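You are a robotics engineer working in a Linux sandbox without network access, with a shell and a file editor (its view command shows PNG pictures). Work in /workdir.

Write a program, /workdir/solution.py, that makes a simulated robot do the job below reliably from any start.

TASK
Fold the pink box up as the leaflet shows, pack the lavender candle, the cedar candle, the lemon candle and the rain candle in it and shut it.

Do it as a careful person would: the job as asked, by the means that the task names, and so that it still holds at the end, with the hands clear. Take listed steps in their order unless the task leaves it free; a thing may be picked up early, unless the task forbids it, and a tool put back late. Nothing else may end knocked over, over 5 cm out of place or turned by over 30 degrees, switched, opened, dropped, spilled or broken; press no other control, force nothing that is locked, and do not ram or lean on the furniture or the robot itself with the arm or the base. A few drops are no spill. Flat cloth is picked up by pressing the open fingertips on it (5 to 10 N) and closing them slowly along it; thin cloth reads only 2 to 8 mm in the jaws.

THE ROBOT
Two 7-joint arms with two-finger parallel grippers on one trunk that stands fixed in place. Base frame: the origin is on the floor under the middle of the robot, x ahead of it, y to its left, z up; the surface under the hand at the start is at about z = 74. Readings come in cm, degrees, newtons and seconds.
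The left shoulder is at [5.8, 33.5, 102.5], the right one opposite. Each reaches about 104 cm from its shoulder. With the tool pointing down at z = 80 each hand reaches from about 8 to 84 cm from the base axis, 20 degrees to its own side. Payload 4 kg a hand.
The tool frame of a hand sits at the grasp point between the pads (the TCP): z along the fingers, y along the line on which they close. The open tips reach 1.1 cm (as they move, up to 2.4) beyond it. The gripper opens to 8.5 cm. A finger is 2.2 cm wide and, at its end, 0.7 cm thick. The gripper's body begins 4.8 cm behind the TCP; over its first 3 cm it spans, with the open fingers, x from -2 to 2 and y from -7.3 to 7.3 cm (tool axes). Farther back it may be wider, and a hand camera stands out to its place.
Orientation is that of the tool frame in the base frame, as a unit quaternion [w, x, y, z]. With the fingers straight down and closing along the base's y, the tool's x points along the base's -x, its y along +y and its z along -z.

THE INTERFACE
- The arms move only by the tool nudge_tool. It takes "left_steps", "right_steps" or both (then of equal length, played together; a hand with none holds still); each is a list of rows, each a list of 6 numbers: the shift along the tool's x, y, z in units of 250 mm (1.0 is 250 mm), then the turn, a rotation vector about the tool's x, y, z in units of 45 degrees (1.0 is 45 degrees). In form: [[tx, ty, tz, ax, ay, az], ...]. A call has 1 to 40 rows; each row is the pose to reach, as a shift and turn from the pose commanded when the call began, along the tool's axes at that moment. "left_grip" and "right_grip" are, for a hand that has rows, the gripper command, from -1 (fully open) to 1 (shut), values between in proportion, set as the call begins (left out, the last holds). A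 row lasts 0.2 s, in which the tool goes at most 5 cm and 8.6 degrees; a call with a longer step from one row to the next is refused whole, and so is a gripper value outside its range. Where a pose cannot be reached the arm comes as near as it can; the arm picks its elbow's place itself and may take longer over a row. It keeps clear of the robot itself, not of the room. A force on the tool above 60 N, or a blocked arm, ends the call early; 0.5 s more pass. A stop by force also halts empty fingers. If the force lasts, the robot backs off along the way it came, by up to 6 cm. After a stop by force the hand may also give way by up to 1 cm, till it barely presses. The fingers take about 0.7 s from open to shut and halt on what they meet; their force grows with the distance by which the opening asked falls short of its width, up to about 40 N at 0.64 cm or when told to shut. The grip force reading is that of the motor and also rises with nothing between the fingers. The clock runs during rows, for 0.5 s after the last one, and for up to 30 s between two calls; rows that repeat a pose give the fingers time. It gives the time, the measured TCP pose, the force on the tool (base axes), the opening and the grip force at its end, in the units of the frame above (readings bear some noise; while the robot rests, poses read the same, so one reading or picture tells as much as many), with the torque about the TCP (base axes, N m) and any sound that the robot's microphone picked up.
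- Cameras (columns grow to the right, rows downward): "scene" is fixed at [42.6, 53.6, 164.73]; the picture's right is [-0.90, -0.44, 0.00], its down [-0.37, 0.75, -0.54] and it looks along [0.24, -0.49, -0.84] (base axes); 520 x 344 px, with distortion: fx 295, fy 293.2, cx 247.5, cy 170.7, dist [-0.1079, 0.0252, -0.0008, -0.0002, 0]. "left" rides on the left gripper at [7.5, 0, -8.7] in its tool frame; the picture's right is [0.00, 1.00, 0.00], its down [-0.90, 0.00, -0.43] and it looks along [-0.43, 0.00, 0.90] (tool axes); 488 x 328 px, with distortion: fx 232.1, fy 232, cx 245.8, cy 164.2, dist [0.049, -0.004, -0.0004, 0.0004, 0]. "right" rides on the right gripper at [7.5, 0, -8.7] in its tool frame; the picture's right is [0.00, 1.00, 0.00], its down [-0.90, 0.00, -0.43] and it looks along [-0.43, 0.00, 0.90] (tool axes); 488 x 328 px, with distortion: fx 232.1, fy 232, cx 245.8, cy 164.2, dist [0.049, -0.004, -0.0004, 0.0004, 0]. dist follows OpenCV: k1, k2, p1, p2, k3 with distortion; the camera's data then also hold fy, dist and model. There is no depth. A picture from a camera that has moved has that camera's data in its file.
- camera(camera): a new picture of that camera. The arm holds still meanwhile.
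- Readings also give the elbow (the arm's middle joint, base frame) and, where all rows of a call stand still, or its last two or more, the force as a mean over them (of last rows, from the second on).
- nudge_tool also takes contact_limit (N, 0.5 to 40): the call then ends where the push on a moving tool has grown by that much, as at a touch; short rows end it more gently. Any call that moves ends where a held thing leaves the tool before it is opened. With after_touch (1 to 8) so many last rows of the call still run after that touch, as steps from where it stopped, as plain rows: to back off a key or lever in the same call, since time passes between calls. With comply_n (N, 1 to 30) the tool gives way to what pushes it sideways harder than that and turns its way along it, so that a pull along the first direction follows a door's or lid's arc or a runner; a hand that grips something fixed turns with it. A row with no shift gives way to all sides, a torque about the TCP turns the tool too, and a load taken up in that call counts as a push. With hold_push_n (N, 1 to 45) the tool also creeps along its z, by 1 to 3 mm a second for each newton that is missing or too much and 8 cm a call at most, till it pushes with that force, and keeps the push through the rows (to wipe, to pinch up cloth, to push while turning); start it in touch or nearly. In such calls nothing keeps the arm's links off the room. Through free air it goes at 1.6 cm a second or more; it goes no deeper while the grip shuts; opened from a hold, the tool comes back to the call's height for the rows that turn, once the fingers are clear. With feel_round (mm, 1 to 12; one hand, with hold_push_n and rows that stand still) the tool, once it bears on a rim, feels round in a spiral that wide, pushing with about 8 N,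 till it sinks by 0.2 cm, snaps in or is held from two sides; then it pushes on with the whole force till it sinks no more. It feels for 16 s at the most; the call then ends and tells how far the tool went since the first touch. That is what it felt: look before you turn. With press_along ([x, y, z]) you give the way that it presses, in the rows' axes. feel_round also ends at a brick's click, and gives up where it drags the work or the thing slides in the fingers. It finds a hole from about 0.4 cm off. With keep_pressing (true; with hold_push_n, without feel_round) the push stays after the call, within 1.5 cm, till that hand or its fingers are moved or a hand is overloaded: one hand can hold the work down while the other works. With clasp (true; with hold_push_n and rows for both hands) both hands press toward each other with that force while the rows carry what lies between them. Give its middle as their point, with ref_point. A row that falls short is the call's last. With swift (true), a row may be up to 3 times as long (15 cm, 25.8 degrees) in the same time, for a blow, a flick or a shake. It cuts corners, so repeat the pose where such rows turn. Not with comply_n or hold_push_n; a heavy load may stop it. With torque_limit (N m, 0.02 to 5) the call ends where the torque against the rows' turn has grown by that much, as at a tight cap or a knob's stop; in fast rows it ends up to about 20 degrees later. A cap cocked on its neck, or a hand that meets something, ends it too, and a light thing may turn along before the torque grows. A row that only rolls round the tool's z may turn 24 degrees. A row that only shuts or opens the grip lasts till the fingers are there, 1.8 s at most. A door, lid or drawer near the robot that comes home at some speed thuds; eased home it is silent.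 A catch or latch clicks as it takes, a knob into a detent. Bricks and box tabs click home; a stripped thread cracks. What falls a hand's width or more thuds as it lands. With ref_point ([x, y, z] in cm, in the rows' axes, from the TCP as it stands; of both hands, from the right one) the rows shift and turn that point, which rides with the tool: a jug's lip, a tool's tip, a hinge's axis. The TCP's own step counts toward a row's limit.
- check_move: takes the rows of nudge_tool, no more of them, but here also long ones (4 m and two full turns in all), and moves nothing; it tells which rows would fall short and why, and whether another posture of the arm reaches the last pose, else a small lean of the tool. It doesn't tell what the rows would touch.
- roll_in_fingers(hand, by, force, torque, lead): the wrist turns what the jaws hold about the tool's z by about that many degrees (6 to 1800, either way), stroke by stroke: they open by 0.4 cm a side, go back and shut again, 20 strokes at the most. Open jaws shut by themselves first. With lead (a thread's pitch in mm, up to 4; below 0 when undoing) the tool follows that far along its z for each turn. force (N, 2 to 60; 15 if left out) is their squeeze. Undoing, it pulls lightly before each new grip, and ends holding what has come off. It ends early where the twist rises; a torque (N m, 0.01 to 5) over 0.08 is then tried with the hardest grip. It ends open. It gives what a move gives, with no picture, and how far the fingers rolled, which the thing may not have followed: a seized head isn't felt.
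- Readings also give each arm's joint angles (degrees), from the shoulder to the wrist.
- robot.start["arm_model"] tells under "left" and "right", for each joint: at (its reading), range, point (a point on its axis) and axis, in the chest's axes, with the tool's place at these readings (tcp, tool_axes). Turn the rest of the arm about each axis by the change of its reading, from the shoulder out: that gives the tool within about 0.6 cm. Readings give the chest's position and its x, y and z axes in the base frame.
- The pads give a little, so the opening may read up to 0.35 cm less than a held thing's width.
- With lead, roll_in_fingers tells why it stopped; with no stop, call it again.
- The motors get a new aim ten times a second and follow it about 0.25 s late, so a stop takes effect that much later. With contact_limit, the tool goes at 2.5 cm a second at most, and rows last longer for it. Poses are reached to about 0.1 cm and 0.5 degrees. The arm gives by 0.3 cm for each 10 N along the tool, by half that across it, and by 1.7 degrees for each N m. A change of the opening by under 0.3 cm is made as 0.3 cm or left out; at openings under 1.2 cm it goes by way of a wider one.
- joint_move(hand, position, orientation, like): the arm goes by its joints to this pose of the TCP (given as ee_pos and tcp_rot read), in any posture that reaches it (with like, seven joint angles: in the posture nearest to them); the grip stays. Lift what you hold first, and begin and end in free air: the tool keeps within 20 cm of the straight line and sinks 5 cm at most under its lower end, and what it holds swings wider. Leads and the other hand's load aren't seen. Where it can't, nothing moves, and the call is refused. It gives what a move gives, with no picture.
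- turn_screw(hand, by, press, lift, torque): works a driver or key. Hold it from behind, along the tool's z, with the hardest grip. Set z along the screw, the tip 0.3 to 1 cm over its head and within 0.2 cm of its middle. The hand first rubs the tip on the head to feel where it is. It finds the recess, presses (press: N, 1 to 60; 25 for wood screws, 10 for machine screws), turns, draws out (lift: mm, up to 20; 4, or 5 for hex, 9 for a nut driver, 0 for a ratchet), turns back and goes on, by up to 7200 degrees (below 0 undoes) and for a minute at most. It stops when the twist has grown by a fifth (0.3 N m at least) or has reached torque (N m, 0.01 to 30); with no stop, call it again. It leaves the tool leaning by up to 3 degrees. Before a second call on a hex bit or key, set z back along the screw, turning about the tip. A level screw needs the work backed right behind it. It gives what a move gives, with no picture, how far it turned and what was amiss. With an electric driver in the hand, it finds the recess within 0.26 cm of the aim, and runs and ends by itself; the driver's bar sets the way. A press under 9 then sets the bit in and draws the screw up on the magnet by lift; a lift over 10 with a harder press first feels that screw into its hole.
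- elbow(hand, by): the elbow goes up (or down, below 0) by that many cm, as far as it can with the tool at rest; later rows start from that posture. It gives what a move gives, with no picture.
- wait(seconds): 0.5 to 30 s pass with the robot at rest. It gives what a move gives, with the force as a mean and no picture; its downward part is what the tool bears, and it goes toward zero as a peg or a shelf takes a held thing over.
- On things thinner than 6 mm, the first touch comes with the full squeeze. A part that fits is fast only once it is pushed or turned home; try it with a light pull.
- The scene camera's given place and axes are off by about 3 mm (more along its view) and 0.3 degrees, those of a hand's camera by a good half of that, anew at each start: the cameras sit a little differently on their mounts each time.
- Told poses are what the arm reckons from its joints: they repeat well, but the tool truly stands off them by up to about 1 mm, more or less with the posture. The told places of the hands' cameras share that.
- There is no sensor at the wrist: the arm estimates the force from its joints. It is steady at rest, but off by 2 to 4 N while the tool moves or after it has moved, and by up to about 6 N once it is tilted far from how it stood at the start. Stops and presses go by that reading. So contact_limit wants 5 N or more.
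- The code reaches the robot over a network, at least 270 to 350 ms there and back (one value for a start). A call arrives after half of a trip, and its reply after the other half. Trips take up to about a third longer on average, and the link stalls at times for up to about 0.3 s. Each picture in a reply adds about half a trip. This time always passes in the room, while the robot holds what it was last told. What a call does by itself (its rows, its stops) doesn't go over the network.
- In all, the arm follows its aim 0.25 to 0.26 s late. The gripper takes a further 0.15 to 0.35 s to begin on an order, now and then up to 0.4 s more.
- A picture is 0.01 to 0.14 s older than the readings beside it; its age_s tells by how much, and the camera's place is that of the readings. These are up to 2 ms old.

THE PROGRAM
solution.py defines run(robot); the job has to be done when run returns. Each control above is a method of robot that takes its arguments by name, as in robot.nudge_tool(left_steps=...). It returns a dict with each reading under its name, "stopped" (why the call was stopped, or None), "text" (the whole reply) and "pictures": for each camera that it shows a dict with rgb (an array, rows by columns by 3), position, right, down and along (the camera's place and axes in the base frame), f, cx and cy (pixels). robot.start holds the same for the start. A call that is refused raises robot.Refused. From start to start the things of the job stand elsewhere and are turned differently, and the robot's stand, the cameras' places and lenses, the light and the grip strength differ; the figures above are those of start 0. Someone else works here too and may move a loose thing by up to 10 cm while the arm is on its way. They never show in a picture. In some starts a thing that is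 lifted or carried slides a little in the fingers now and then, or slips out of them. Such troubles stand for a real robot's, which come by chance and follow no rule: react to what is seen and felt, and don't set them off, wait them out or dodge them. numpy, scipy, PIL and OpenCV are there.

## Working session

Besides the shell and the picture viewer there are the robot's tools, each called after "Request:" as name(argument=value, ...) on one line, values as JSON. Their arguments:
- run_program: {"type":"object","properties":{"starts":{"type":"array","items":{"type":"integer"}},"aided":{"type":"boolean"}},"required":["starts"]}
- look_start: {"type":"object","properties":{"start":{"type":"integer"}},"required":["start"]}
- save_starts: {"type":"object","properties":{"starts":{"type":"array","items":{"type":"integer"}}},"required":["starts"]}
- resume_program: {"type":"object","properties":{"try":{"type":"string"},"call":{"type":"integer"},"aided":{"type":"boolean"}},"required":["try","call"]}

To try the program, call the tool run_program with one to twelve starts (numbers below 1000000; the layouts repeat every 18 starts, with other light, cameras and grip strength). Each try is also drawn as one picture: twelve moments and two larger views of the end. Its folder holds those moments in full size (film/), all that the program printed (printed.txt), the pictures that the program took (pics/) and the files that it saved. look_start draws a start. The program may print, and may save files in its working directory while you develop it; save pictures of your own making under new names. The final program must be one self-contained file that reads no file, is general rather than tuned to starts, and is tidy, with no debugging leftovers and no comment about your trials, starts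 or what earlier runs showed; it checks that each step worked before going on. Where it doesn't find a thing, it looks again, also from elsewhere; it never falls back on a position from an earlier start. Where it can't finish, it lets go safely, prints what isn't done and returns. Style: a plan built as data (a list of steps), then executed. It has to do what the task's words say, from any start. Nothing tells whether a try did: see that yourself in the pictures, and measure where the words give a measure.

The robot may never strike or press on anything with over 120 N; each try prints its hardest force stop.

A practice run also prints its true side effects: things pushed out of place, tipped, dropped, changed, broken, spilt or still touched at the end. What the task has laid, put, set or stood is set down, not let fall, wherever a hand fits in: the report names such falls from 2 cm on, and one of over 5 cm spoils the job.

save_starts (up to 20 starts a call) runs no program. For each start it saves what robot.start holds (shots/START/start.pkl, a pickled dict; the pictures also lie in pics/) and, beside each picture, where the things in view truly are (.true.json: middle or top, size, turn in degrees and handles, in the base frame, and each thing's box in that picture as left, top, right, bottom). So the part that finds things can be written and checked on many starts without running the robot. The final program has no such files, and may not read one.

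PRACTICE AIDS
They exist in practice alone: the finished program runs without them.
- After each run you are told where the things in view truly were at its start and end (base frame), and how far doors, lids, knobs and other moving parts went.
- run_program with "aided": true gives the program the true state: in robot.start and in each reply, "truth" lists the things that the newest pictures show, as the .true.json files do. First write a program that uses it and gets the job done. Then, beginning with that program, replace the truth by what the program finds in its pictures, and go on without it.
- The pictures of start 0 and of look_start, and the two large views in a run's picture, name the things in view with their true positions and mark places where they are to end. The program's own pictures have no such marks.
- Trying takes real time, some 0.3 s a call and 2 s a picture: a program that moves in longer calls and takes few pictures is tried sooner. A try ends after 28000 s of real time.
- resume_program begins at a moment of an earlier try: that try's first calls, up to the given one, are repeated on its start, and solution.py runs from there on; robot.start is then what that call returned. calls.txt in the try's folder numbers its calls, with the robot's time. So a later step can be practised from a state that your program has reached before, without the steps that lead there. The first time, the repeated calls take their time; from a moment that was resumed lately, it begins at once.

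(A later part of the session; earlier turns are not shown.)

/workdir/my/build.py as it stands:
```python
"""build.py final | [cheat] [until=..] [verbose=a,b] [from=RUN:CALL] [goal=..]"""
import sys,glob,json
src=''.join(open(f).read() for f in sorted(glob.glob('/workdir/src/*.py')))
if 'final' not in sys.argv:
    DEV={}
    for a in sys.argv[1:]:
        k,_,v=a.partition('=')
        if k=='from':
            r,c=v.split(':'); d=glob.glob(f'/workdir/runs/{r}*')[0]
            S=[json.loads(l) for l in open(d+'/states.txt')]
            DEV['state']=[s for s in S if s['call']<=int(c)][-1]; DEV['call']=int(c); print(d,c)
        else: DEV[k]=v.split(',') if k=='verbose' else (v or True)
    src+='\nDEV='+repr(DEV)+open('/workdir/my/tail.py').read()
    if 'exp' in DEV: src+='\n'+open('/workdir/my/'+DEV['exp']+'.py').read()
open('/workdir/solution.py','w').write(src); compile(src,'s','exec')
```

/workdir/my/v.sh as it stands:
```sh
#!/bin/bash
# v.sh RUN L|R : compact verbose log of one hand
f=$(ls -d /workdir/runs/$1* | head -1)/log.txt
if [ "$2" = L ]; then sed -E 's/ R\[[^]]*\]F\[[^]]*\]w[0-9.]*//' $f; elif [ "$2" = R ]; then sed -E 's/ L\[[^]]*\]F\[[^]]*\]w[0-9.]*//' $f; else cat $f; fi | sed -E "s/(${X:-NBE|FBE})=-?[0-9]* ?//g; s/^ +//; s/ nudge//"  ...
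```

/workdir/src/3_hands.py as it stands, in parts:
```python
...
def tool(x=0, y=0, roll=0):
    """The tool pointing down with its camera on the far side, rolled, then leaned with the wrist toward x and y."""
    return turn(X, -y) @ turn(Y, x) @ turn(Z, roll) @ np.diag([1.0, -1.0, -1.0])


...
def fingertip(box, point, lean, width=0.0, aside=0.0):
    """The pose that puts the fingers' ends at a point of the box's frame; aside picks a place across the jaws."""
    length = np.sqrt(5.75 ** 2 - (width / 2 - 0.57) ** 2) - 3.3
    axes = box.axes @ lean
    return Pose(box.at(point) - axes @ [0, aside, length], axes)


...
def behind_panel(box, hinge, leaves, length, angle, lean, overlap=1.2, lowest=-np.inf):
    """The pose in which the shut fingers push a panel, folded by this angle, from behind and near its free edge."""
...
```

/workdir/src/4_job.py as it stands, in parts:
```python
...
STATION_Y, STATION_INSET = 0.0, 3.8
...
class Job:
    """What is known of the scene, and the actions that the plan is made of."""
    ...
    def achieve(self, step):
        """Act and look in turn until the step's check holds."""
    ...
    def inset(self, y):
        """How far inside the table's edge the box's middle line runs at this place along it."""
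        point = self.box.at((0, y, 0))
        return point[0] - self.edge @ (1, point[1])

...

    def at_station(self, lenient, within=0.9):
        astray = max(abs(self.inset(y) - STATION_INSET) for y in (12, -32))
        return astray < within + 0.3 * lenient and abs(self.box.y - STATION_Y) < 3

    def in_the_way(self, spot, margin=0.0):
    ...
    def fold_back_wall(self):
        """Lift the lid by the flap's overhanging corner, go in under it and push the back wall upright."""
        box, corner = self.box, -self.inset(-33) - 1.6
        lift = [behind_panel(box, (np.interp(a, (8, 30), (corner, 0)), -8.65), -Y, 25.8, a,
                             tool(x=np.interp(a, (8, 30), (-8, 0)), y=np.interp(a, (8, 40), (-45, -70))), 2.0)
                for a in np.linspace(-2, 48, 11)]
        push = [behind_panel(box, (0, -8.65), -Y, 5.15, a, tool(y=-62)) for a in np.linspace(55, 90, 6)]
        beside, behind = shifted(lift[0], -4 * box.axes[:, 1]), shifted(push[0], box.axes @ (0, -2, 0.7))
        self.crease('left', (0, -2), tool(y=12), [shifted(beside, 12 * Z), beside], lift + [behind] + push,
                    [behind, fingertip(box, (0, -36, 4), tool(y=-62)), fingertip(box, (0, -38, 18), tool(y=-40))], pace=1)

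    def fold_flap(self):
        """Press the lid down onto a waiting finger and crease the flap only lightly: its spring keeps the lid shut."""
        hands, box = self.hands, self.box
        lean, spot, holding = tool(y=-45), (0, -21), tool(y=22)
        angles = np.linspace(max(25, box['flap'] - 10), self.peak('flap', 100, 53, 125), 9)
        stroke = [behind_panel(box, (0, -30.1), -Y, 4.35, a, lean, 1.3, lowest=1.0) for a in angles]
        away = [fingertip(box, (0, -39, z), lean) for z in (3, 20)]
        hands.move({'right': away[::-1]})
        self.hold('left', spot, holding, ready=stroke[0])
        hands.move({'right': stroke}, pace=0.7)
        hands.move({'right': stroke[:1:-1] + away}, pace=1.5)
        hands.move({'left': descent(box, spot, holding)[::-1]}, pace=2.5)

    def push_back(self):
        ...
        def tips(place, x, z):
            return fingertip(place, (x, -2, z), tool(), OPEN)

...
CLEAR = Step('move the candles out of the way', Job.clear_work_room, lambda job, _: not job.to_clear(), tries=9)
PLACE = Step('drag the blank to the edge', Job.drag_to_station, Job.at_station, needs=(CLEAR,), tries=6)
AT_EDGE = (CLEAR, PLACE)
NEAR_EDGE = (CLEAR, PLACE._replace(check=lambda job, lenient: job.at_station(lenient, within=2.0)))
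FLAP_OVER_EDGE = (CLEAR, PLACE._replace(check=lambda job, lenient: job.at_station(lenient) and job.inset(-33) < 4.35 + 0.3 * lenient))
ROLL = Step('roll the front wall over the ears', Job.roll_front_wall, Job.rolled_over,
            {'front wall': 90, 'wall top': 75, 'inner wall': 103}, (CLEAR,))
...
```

```bash
cd /workdir; X='NBE|FBE|NFE|FFE|WT|IW|FW|NS|FS' W=190 my/v.sh 049 | head -100
```

```text
== 213 raise the back wall
#224 t505 look x1 r0.88 cpu2.3 E15 F18/8 (52.9 1.0 -0.9) in 4.6/3.9 err(-0.09 0.11 0.2) /85 /94 BW=31/32 LID=6/5 /90 /90 
== 224 kink the far wing
#235 t547 look x1 r0.88 cpu0.5 E30 F3/17 (53.1 1.0 -1.0) in 4.9/4.1 err(-0.03 0.14 -0.1) /85 BW=26/26 /90 FG=22/22 /90 
== 235 fold up the near wing
#245 t580 look x1 r0.91 cpu0.5 E32 F3/19 (53.5 1.1 -1.4) in 5.4/4.3 err(-0.05 0.15 0.1) /85 /94 NG=89/88 /90 /90 
== 245 fold up the near wing
#255 t613 look x1 r0.91 cpu0.5 E32 F7/18 (53.5 1.1 -1.4) in 5.4/4.3 err(-0.05 0.13 0.2) /85 NG=97/96 /90 /90 
== 255 fold up the far wing
#265 t642 look x1 r0.88 cpu0.5 E33 F19/5 (53.6 1.0 -2.3) in 5.7/3.9 err(-0.02 0.12 0.1) /85 /94 /90 FG=92/91 /90 
== 265 crease the flap
266 L[3.5 8.4 23.1]F[-0.2 -2.7 -0.1]w0.0 R[0.0 -40.6 4.6]F[0.3 -1.3 -0.6]w0.0 E32 (53.7 0.9 -2.4) FG=91 LID=2 NG=96 
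267 L[0.1 -13.0 17.7]F[-0.6 -0.9 -1.3]w0.0 R[-0.0 -35.0 2.7]F[0.2 -1.3 -0.9]w0.0 E24 (53.7 0.9 -2.4) BW=26 FG=91 LID=2 NG=96 
268 L[0.0 -18.8 3.5]F[-1.7 1.8 5.3]w0.0 R[-0.1 -34.2 2.7]F[1.0 -3.1 -2.0]w0.0 E16 (53.8 -0.1 -2.5) BW=25 FG=91 LID=8 FLAP=8 NG=96 
269 L[0.1 -18.8 2.5]F[-4.8 3.2 14.6]w0.0 R[-0.1 -34.0 2.6]F[0.6 -2.1 -3.5]w0.0 E16 (53.8 -0.2 -2.5) BW=25 FG=91 FLAP=42 NG=96 
270 L[0.1 -18.8 2.5]F[-4.6 3.0 14.6]w0.0 R[-0.1 -30.0 5.1]F[-0.1 -4.0 -1.0]w0.0 E16 (53.8 -0.2 -2.5) BW=25 FG=91 FLAP=110 NG=96 
271 L[0.1 -18.8 2.5]F[-4.5 3.0 14.5]w0.0 R[-0.1 -39.6 21.7]F[0.2 -1.3 -1.9]w0.0 E16 (53.8 -0.2 -2.5) BW=25 FG=91 FLAP=56 NG=96 
272 L[-0.2 -13.0 17.7]F[-1.3 -0.5 -0.7]w0.0 R[-0.4 -40.4 21.7]F[-0.7 -1.7 -2.1]w0.0 E24 (53.8 0.8 -2.0) BW=24 FG=91 LID=2 FLAP=56 NG=96 
273 L[3.4 8.4 23.1]F[-0.9 -1.5 0.5]w0.0 R[-2.4 -20.0 23.0]F[0.4 1.5 -0.1]w0.0 E32 (53.8 0.7 -2.4) FG=91 LID=2 FLAP=56 NG=96 
#275 t670 look x1 r0.86 cpu0.6 E32 F16/4 (53.8 0.8 -2.5) in 5.9/3.9 err(-0.06 0.05 -0.1) /85 /94 FLAP=57/56 /90 /90 
== 275 push the tray back onto the table
#283 t686 look x1 r0.88 cpu0.4 E31 F1/2 (59.3 0.2 -3.6) in 11.6/8.8 err(-0.08 0.08 0.0) /85 /94 /90 /90 
== 283 pack the lavender candle
#297 t713 look x1 r0.89 cpu0.4 E46 F4/3 (59.3 0.2 -3.6) in 11.6/8.8 err(-0.07 0.09 0.0) /85 /94 /90 /90 
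== 297 pack the lavender candle
#313 t746 look x1 r0.89 cpu0.4 E43 F5/3 (59.2 0.5 -3.1) in 11.4/9.0 err(-0.07 0.10 -0.1) /85 /90 /90 
== 313 pack the cedar candle
pack the cedar candle: the cedar candle is not in the jaws
#327 t771 look x1 r0.89 cpu0.4 E48 F3/2 (59.2 0.5 -3.1) in 11.4/9.0 err(-0.07 0.10 -0.1) /85 /90 /90 ced~8.0
== 327 pack the cedar candle
pack the cedar candle: the cedar candle was not where it had been
#344 t796 look x1 r0.89 cpu0.4 E47 F3/3 (59.2 0.5 -3.2) in 11.5/9.0 err(-0.06 0.09 -0.1) /85 /90 /90 
== 344 pack the cedar candle
#359 t827 look x1 r0.88 cpu0.4 E45 F3/4 (59.3 0.8 -3.7) in 11.7/8.8 err(-0.06 0.10 -0.1) /85 /90 /90 
== 359 pack the lemon candle
>> 367_tool ['stopped in row 13 (right hand): touch']
#373 t859 look x1 r0.88 cpu0.4 E42 F2/4 (59.3 0.8 -3.7) in 11.7/8.8 err(-0.06 0.07 -0.1) /85 /90 /90 
== 373 pack the rain candle
#387 t890 look x1 r0.88 cpu0.4 E41 F2/3 (59.3 0.8 -3.7) in 11.7/8.8 err(-0.05 0.07 -0.1) /85 /90 /90 
== 387 shut the lid
388 L[0.7 13.9 15.2]F[-1.2 0.1 -2.0]w0.0 R[-0.5 -35.6 23.8]F[-0.2 -0.6 -1.5]w0.0 E48 (59.3 0.7 -3.6) LID=3 FLAP=56 NG=95 
389 L[-0.0 15.3 13.2]F[-1.4 -0.3 -0.5]w0.0 R[-0.2 -39.5 23.9]F[0.0 0.0 -1.2]w0.0 E52 (59.3 0.7 -3.6) LID=3 FLAP=56 NG=95 
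390 elbow L[0.0 15.3 13.2]F[-1.9 0.2 0.2]w0.0 R[-0.2 -39.5 23.9]F[0.0 0.0 -1.2]w0.0 E39 (59.3 0.7 -3.6) LID=3 FLAP=56 NG=95 
391 L[-0.1 13.3 5.6]F[-1.9 0.5 -0.4]w0.0 R[-0.1 -33.1 7.2]F[0.2 -3.3 2.2]w0.0 E39 (59.3 0.7 -3.6) FG=91 LID=3 FLAP=56 NG=95 
392 L[-0.0 10.9 5.6]F[-1.9 2.0 -0.7]w0.0 R[-0.1 -33.1 7.2]F[0.2 -3.2 2.1]w0.0 E38 (59.3 0.7 -3.6) LID=3 FLAP=56 NG=95 
393 L[-0.0 10.9 5.6]F[-2.2 2.2 -0.3]w0.0 R[-0.1 -33.1 7.2]F[0.2 -3.2 2.0]w0.0 E38 (59.3 0.7 -3.6) LID=3 FLAP=56 NG=95 
394 L[-0.0 10.9 5.6]F[-2.2 2.2 -0.3]w0.0 R[-0.1 -26.6 7.2]F[0.8 -0.7 1.6]w0.0 E38 (59.3 0.7 -3.6) FG=91 LID=3 FLAP=56 NG=95 
395 L[-0.0 10.9 5.6]F[-2.3 2.2 -0.4]w0.0 R[-0.1 -26.6 7.2]F[0.0 -0.9 0.3]w8.5 E38 (59.3 0.7 -3.6) FG=91 LID=4 FLAP=56 NG=95 
396 L[-0.0 10.9 5.6]F[-2.3 2.3 -0.3]w0.0 R[-0.1 -11.2 7.2]F[0.9 -2.2 -0.2]w8.5 E38 (59.3 0.7 -3.6) BW=86 LID=10 NG=95 
397 L[-0.0 10.9 5.6]F[-1.9 3.3 0.1]w0.0 R[-0.0 -6.2 7.7]F[0.4 -1.8 0.7]w8.5 E38 (59.3 0.8 -3.6) BW=90 LID=57 FLAP=56 
398 L[-0.1 12.2 14.8]F[-1.5 0.6 -1.2]w0.0 R[-0.1 -6.3 7.6]F[0.3 -1.2 0.5]w8.5 E37 (59.3 0.8 -3.6) BW=90 FG=91 LID=58 FLAP=56 NG=95 
399 L[-0.0 8.0 11.8]F[-3.1 2.8 0.8]w0.0 R[-0.0 -6.3 7.6]F[0.0 -3.4 -2.6]w8.5 E36 (59.3 0.8 -3.6) BW=86 FG=91 LID=65 FLAP=105 NG=95 
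400 L[-0.0 8.8 8.6]F[-1.4 2.6 -1.1]w0.0 R[-0.1 -5.5 7.0]F[0.8 -2.9 2.4]w8.6 E36 (59.4 0.8 -3.6) BW=87 LID=75 FLAP=107 
401 L[-0.1 9.5 8.0]F[-2.3 0.5 -0.7]w0.0 R[-0.1 -5.2 6.7]F[0.8 -1.7 2.2]w8.6 E37 (59.4 0.8 -3.6) BW=88 LID=80 FLAP=94 
402 L[-0.0 14.2 13.2]F[-0.6 0.8 -2.5]w0.0 R[-0.1 -5.2 6.5]F[0.4 -1.1 0.5]w8.6 E39 (59.4 0.8 -3.6) BW=88 FG=91 LID=81 FLAP=94 NG=95 
403 L[-0.0 14.2 13.2]F[-0.7 0.8 -2.4]w0.0 R[-0.1 -4.8 5.9]F[-0.3 -0.4 0.3]w8.5 E39 (59.3 0.8 -3.6) BW=88 FG=91 LID=91 NG=95 
404 L[-0.0 14.2 13.2]F[-0.7 0.8 -2.5]w0.0 R[-0.1 -6.9 14.4]F[1.4 1.0 -1.5]w8.5 E39 (59.3 0.8 -3.6) BW=88 LID=91 FLAP=89 
405 L[3.5 8.3 23.3]F[-1.1 -0.5 -0.4]w0.0 R[-1.8 -20.2 23.3]F[-2.3 0.8 -1.2]w8.5 E23 (59.3 0.8 -3.6) BW=88 FG=91 LID=91 FLAP=89 
406 L[3.5 8.3 23.3]F[-1.2 -0.5 -0.4]w0.0 R[-1.8 -20.3 23.2]F[-0.3 2.3 -0.7]w0.0 E23 (59.3 0.8 -3.6) BW=88 FG=91 LID=91 FLAP=89 
#408 t946 look x1 r0.95 cpu2.8 E52 F4/4 (59.4 0.9 -3.9) in 11.8/8.8 err(0.05 0.08 -0.3) /85 BW=87/88 LID=93/91 FLAP=90/89 /90 /89 /90 
The box is folded, packed and shut. 408 945.8
```

```bash
cd /workdir; sed -i 's/return fingertip(place, (x, -2, z), tool(), OPEN)/return fingertip(place, (x, -3.6, z), tool(), OPEN)/' src/4_job.py; cat > my/x1.py <<'E'
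def experiment(job):
    job.number=0
    real=job.edge.copy()
    job.edge=real+(7,0.15)
    job.achieve(NEAR_EDGE[1])
    job.edge=real
    job.achieve(NEAR_EDGE[1])
    return True
E
python3 my/build.py from=049_start34:224 exp=x1 verbose=drag until="push the tray"
```

```text
/workdir/runs/049_start34 224
```

Request:
resume_program(try="049_start34", call=224, aided=true)

```text
start 34: the program ran to its end; ended at 779 s after 107 calls; force stops 0; side effects: none; picture: runs/050_start34/film.png
truly, at the start (base frame, cm): pink box middle [66.1, 13.6, 74.1], turned -177.0 degrees; lavender candle middle [81.4, 42.0, 75.7], turned 92.0 degrees; pink box inside top [66.1, 13.5, 74.3], turned -177.0 degrees; cedar candle middle [62.0, 43.9, 75.7], turned 72.0 degrees; lemon candle middle [54.4, -34.5, 75.7], turned 10.0 degrees; rain candle middle [64.7, -28.7, 75.7], turned -15.0 degrees; pink box right lid wing middle [57.4, -9.0, 74.1], turned to 0.0 degrees (shut 90.0, open 0.0); pink box lid middle [67.1, -8.3, 74.1], turned to 0.0 degrees (shut 90.0, open 0.0); pink box right back ear middle [55.9, 2.0, 74.1], turned to 0.0 degrees (shut 90.0, open 0.0); pink box lid flap middle [67.5, -18.5, 74.1], turned to 0.0 degrees (shut 90.0, open 0.0); pink box right front ear middle [54.9, 24.4, 74.1], turned to -0.0 degrees (shut 90.0, open 0.0); pink box back wall middle [66.6, 2.4, 74.1], turned to -0.0 degrees (shut 90.0, open 0.0); pink box right side middle [55.4, 13.1, 74.1], turned to -0.0 degrees (shut 90.0, open 0.0); pink box inner wall middle [65.3, 30.6, 74.1], turned to -0.0 degrees (shut 90.0, open 0.0); pink box wall top middle [65.5, 27.7, 74.1], turned to -0.0 degrees (shut 90.0, open 0.0); pink box left lid wing middle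 [76.8, -8.2, 74.1], turned to 0.0 degrees (shut 90.0, open 0.0)
truly, at the end (base frame, cm): pink box middle [58.8, 0.8, 74.1], turned 180.0 degrees; lavender candle middle [81.4, 42.0, 75.7], turned 92.0 degrees; pink box inside top [58.8, 0.6, 74.3], turned 180.0 degrees; cedar candle middle [62.0, 43.9, 75.7], turned 72.0 degrees; rain candle middle [64.9, -42.5, 75.7], turned -15.0 degrees; pink box lid flap middle [58.6, -27.3, 85.9], turned to 55.2 degrees (shut 90.0, open 0.0); pink box right lid wing middle [50.9, -19.1, 82.0], turned to 88.9 degrees (shut 90.0, open 0.0); pink box lid middle [58.7, -19.8, 80.1], turned to 2.4 degrees (shut 90.0, open 0.0); pink box wall top middle [58.8, 9.1, 79.3], turned to 84.8 degrees (shut 90.0, open 0.0); pink box left lid wing middle [66.4, -19.2, 82.0], turned to 90.8 degrees (shut 90.0, open 0.0); pink box left front ear middle [64.0, 9.1, 76.7], turned to 89.6 degrees (shut 90.0, open 0.0); pink box inner wall middle [58.8, 8.7, 76.8], turned to 94.4 degrees (shut 90.0, open 0.0); pink box front wall middle [58.8, 9.4, 76.7], turned to 89.5 degrees (shut 90.0, open 0.0); pink box right front ear middle [53.6, 9.1, 76.7], turned to 89.6 degrees (shut 90.0, open 0.0); pink box left side middle [66.9, 0.7, 76.7], turned to 90.0 degrees (shut 90.0, open 0.0); pink box right back ear middle [53.4, -7.8, 76.7], turned to 85.2 degrees (shut 90.0, open 0.0)
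truly, parts that move: pink box right lid wing turns from 90 (shut) to 0 (open) degrees: 0 at the start, 0 to 169.1 on the way, 88.9 at the end; pink box lid turns from 90 (shut) to 0 (open) degrees: 0 at the start, 0 to 17.4 on the way, 2.4 at the end; pink box right back ear turns from 90 (shut) to 0 (open) degrees: 0 at the start, 0 to 90.2 on the way, 85.2 at the end; pink box lid flap turns from 90 (shut) to 0 (open) degrees: 0 at the start, 0 to 109 on the way, 55.2 at the end; pink box right front ear turns from 90 (shut) to 0 (open) degrees: -0 at the start, -0 to 89.6 on the way, 89.6 at the end; pink box back wall turns from 90 (shut) to 0 (open) degrees: -0 at the start, -0 to 90.5 on the way, 25 at the end; pink box right side turns from 90 (shut) to 0 (open) degrees: -0 at the start, -0 to 89.4 on the way, 89.4 at the end; pink box inner wall turns from 90 (shut) to 0 (open) degrees: -0 at the start, -0 to 94.4 on the way, 94.4 at the end
until reached 331
```

```bash
cd /workdir; X='NBE|FBE|NFE|FFE|WT|IW|FW|NS|FS' W=190 my/v.sh 050 | head -100
```

```text
== 226 drag the blank to the edge
227 L[-0.0 -14.9 3.5]F[-1.6 -0.3 0.4]w0.0 R[0.1 -27.3 3.6]F[-0.6 0.3 0.4]w0.0 E6 (52.9 -0.0 -1.1) BW=26 LID=3 
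228 L[-0.2 -14.9 2.5]F[-5.0 3.7 11.2]w0.0 R[-0.1 -27.3 2.6]F[-2.5 -2.4 12.0]w0.0 E6 (52.9 -0.1 -0.7) BW=26 
229 L[1.4 -15.3 2.5]F[-7.6 -0.5 9.8]w0.0 R[0.8 -27.3 2.6]F[-5.5 -1.1 10.6]w0.0 E7 (57.7 0.3 -5.6) BW=24 
230 L[2.1 -7.6 15.9]F[-1.2 0.0 -1.6]w0.0 R[1.4 -17.7 22.4]F[0.1 0.7 -2.6]w0.0 E13 (57.9 1.3 -5.5) BW=24 LID=2 
231 L[4.6 8.1 24.3]F[-0.7 -0.4 -0.6]w0.0 R[0.4 -20.5 24.4]F[-0.2 0.8 -2.0]w0.0 E16 (57.9 1.3 -5.5) LID=2 
#233 t524 look x1 r0.89 cpu0.4 E16 F13/12 (57.8 1.4 -5.6) in 1.6/3.9 err(-0.06 0.09 -0.1) /85 /94 BW=23/24 LID=3/2 /90 /90 
== 233 drag the blank to the edge
234 L[-0.1 -15.1 3.5]F[-2.0 -0.4 -0.3]w0.0 R[0.1 -27.5 3.6]F[-2.5 0.1 -1.7]w0.0 E7 (57.8 0.6 -5.6) BW=24 LID=2 
235 L[-0.0 -15.0 2.5]F[-5.5 3.1 7.7]w0.0 R[0.1 -27.4 2.6]F[-2.5 0.6 9.9]w0.0 E7 (57.8 0.5 -5.6) BW=24 
236 L[1.1 -15.6 2.5]F[-5.9 2.5 7.6]w0.0 R[0.1 -27.5 2.6]F[0.7 4.9 9.7]w0.0 E7 (57.8 0.5 -5.6) BW=24 
237 L[1.5 -10.6 15.8]F[-1.1 -0.8 -0.3]w0.0 R[0.2 -21.9 20.5]F[0.6 1.9 -1.0]w0.0 E12 (57.9 1.3 -5.5) BW=24 LID=2 
238 L[4.6 8.1 23.0]F[-0.2 -1.1 0.1]w0.0 R[0.3 -20.3 23.0]F[-0.3 0.7 -1.3]w0.0 E15 (57.9 1.3 -5.5) LID=2 
#240 t540 look x1 r0.88 cpu0.4 E15 F10/11 (57.8 1.4 -5.5) in 1.6/3.9 err(-0.07 0.09 -0.1) /85 /94 /90 /90 
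== 240 drag the blank to the edge
241 L[-0.1 -15.1 3.5]F[-1.9 -0.4 -0.5]w0.0 R[0.1 -27.5 3.6]F[0.4 0.8 -2.1]w0.0 E7 (57.8 0.6 -5.6) BW=23 LID=2 
242 L[-0.0 -15.0 2.5]F[-3.1 1.7 8.6]w0.0 R[0.1 -27.5 2.6]F[-2.7 0.5 10.6]w0.0 E7 (57.8 0.5 -5.6) BW=23 
243 L[1.0 -15.6 2.5]F[-7.4 2.6 10.0]w0.0 R[0.0 -27.6 2.6]F[1.1 5.7 8.7]w0.0 E7 (57.8 0.5 -5.6) BW=23 
244 L[1.4 -10.7 15.7]F[-1.1 0.6 -1.1]w0.0 R[0.2 -22.1 20.4]F[-0.3 0.8 0.0]w0.0 E12 (57.9 1.3 -5.5) BW=23 LID=2 
245 L[4.5 8.1 23.0]F[-1.0 -2.2 0.3]w0.0 R[0.4 -20.3 23.0]F[0.4 1.2 -0.3]w0.0 E15 (57.9 1.3 -5.6) LID=2 
#247 t556 look x1 r0.88 cpu0.4 E15 F13/11 (57.9 1.4 -5.5) in 1.6/3.9 err(-0.07 0.11 0.1) /85 /94 /90 
== 247 drag the blank to the edge
248 L[-0.2 -15.1 3.5]F[-1.0 0.6 0.5]w0.0 R[0.1 -27.5 3.5]F[0.6 -0.8 0.0]w0.0 E7 (57.8 0.6 -5.6) BW=23 LID=2 
249 L[-0.0 -15.0 2.5]F[-3.6 2.6 9.8]w0.0 R[0.1 -27.4 2.6]F[-1.9 2.7 13.7]w0.0 E7 (57.8 0.5 -5.6) BW=23 
250 L[0.9 -15.7 2.5]F[-7.4 2.7 9.5]w0.0 R[0.0 -27.6 2.6]F[3.5 7.2 9.7]w0.0 E7 (57.8 0.5 -5.6) BW=23 
251 L[1.4 -10.9 15.6]F[-1.9 0.2 -0.9]w0.0 R[0.1 -22.3 20.3]F[0.5 0.3 -0.8]w0.0 E11 (57.9 1.3 -5.6) BW=23 LID=2 
252 L[4.4 8.2 23.0]F[-2.0 -0.8 -1.1]w0.0 R[0.4 -20.4 23.0]F[0.5 -1.1 -0.9]w0.0 E15 (57.9 1.3 -5.6) LID=2 
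#254 t571 look x1 r0.88 cpu0.4 E15 F12/14 (57.9 1.4 -5.6) in 1.6/3.9 err(-0.05 0.11 0.1) /85 /94 /90 
== 254 drag the blank to the edge
255 L[-0.1 -15.2 3.4]F[-1.2 0.1 0.2]w0.0 R[0.1 -27.6 3.7]F[-0.5 0.7 -2.8]w0.0 E7 (57.9 0.7 -5.6) BW=22 LID=2 
256 L[-0.1 -15.1 2.5]F[-2.7 0.6 8.3]w0.0 R[0.1 -27.5 2.6]F[-3.0 0.0 8.7]w0.0 E7 (57.8 0.6 -5.6) BW=22 
257 L[1.0 -15.7 2.5]F[-5.8 3.5 9.4]w0.0 R[0.0 -27.7 2.6]F[4.0 5.0 8.1]w0.0 E7 (57.8 0.6 -5.6) BW=22 
258 L[1.4 -11.0 15.6]F[-0.6 -0.8 -0.3]w0.0 R[0.1 -22.5 20.2]F[-0.5 -1.3 -0.1]w0.0 E12 (57.9 1.3 -5.6) BW=22 LID=2 
259 L[4.5 8.3 23.0]F[-1.4 -1.7 0.0]w0.0 R[0.4 -20.3 23.1]F[-0.2 -0.6 -0.4]w0.0 E15 (57.9 1.3 -5.6) LID=2 
#261 t586 look x1 r0.88 cpu0.4 E15 F12/10 (57.9 1.4 -5.6) in 1.6/3.9 err(-0.06 0.11 0.1) /85 /94 /90 /90 
== 261 drag the blank to the edge
262 L[-0.2 -15.2 3.4]F[-1.7 -1.1 1.0]w0.0 R[0.0 -27.7 3.5]F[0.3 0.4 -1.3]w0.0 E7 (57.9 0.7 -5.6) BW=22 LID=2 
263 L[-0.1 -15.2 2.5]F[-3.1 1.0 8.8]w0.0 R[0.0 -27.5 2.6]F[-4.1 -1.1 9.6]w0.0 E7 (57.9 0.6 -5.6) BW=22 
264 L[1.0 -15.7 2.5]F[-5.7 3.5 9.5]w0.0 R[-0.0 -27.7 2.7]F[2.1 5.6 10.1]w0.0 E7 (57.9 0.6 -5.6) BW=22 
265 L[1.4 -11.0 15.6]F[-1.2 -0.3 -1.6]w0.0 R[0.2 -22.5 20.1]F[-0.6 -1.1 -1.8]w0.0 E11 (57.9 1.3 -5.6) BW=22 LID=2 
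266 L[4.5 8.2 23.0]F[-1.1 -1.5 -0.1]w0.0 R[0.4 -20.4 23.1]F[-0.3 0.9 -1.5]w0.0 E16 (57.9 1.3 -5.6) LID=2 
#268 t601 look x1 r0.88 cpu0.4 E16 F12/12 (57.9 1.4 -5.6) in 1.6/3.9 err(-0.04 0.12 0.0) /85 /94 /90 /90 
== 268 drag the blank to the edge
269 L[-0.1 -15.2 3.4]F[-0.8 -0.7 0.2]w0.0 R[0.1 -27.6 3.6]F[-1.4 0.6 -2.3]w0.0 E7 (57.9 0.7 -5.6) BW=22 LID=2 
270 L[-0.1 -15.2 2.5]F[-4.8 2.3 8.5]w0.0 R[0.0 -27.6 2.6]F[-3.6 -0.7 9.9]w0.0 E7 (57.9 0.6 -5.6) BW=22 
271 L[-1.7 -15.6 2.5]F[4.5 -0.5 8.7]w0.0 R[-1.1 -28.0 2.6]F[4.7 1.2 8.6]w0.0 E6 (53.6 0.5 -1.4) BW=23 
272 L[-2.0 -11.1 15.6]F[-0.2 -1.0 -1.6]w0.0 R[-1.5 -22.6 20.1]F[-0.5 0.0 -0.1]w0.0 E11 (53.4 1.3 -1.7) BW=23 LID=2 
273 L[2.5 7.9 23.0]F[-1.5 -0.6 -0.4]w0.0 R[-3.5 -20.4 23.0]F[0.6 -0.8 -2.5]w0.0 E15 (53.4 1.3 -1.7) LID=2 
#275 t618 look x1 r0.90 cpu0.4 E15 F10/11 (53.4 1.4 -1.7) in 5.3/4.0 err(-0.06 0.15 -0.0) /85 /90 /85 /90 
== 275 kink the far wing
#286 t658 look x1 r0.89 cpu0.5 E31 F3/16 (53.3 1.4 -1.3) in 5.2/4.2 err(-0.07 0.13 0.1) /85 BW=26/26 /90 FG=23/21 /90 
== 286 fold up the near wing
#296 t690 look x1 r0.89 cpu0.5 E32 F5/17 (53.8 1.4 -1.9) in 5.8/4.3 err(-0.05 0.09 -0.1) /85 NG=90/89 /90 /90 
== 296 drag the blank to the edge
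297 L[-0.2 -15.1 3.4]F[-1.4 0.1 -0.4]w0.0 R[-0.0 -27.5 3.6]F[-0.2 1.4 -1.3]w0.0 E22 (53.8 0.6 -1.8) BW=24 FG=21 LID=2 NG=89 
298 L[-0.2 -15.0 2.5]F[-5.4 2.5 9.6]w0.0 R[0.0 -27.4 2.6]F[-1.2 -0.8 11.6]w0.0 E22 (53.8 0.5 -1.8) BW=24 FG=21 NG=89 
299 L[-0.9 -15.3 2.5]F[3.6 2.8 8.2]w0.0 R[-0.5 -27.8 2.6]F[4.8 3.2 8.3]w0.0 E21 (53.3 0.2 -1.4) BW=24 FG=21 NG=89 
300 L[-1.5 -10.3 15.7]F[-2.1 0.2 -1.5]w0.0 R[-0.9 -21.6 20.8]F[-1.0 0.8 -0.4]w0.0 E28 (53.3 1.0 -1.8) BW=24 FG=21 LID=2 NG=89 
301 L[2.7 8.0 23.0]F[0.0 -1.1 0.1]w0.0 R[-3.3 -20.1 23.1]F[-0.9 -1.4 -2.2]w0.0 E32 (53.3 1.0 -1.7) FG=21 LID=2 NG=89 
#303 t706 look x1 r0.90 cpu0.4 E32 F11/12 (53.2 1.2 -1.8) in 5.2/3.8 err(-0.05 0.12 -0.1) /85 /90 /90 
== 303 fold up the far wing
#313 t733 look x1 r0.92 cpu0.5 E32 F17/4 (53.2 1.1 -1.6) in 5.2/3.9 err(-0.03 0.16 -0.0) /85 /90 FG=92/91 /90 
== 313 crease the flap
#323 t760 look x1 r0.90 cpu0.5 E32 F14/3 (53.3 1.0 -1.6) in 5.2/3.9 err(-0.06 0.09 -0.2) /85 FLAP=56/55 /90 /90 
== 323 push the tray back onto the table
#331 t777 look x1 r0.90 cpu0.4 E30 F2/3 (58.7 0.8 -0.3) in 10.4/10.1 err(-0.04 0.08 0.1) /85 /90 /90 
until reached 331
```

```bash
cd /workdir; python3 - <<'E'
p='src/4_job.py'; s=open(p).read()
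def rep(a,b):
    global s
    assert s.count(a)==1,a
    s=s.replace(a,b)
rep('''    def at_station(self, lenient, within=0.9):
        astray = max(abs(self.inset(y) - STATION_INSET) for y in (12, -32))
        return astray < within + 0.3 * lenient and abs(self.box.y - STATION_Y) < 3
''','''    def at_station(self, lenient):
        astray = max(abs(self.inset(y) - STATION_INSET) for y in (12, -32))
        return astray < 0.9 + 0.3 * lenient and abs(self.box.y - STATION_Y) < 3

    def flap_overhangs(self, lenient):
        return self.at_station(lenient) and self.inset(-33) < 4.35 + 0.3 * lenient

    def wing_overhangs(self, lenient):
        return 2 < self.inset(-21) < 6 + lenient and 1.5 < self.inset(4) < 8 and abs(self.box.y - STATION_Y) < 4
''')
rep("""NEAR_EDGE = (CLEAR, PLACE._replace(check=lambda job, lenient: job.at_station(lenient, within=2.0)))
FLAP_OVER_EDGE = (CLEAR, PLACE._replace(check=lambda job, lenient: job.at_station(lenient) and job.inset(-33) < 4.35 + 0.3 * lenient))
""","""FLAP_OVER_EDGE = (CLEAR, PLACE._replace(check=Job.flap_overhangs))
WING_OVER_EDGE = (CLEAR, PLACE._replace(check=Job.wing_overhangs))
""")
s=s.replace('NEAR_EDGE','WING_OVER_EDGE')
rep("fingertip(box, (0, -36, 4), tool(y=-62))","fingertip(box, (0, -36, 7), tool(y=-62))")
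rep("behind_panel(box, (0, -30.1), -Y, 4.35, a, lean, 1.3, lowest=1.0)","behind_panel(box, (-3.5, -30.1), -Y, 4.35, a, lean, 1.3, lowest=1.0)")
rep("away = [fingertip(box, (0, -39, z), lean) for z in (3, 20)]","away = [fingertip(box, (-3.5, -39, z), lean) for z in (3, 20)]")
open(p,'w').write(s)
E
python3 my/build.py
```

```text
(no output)
```

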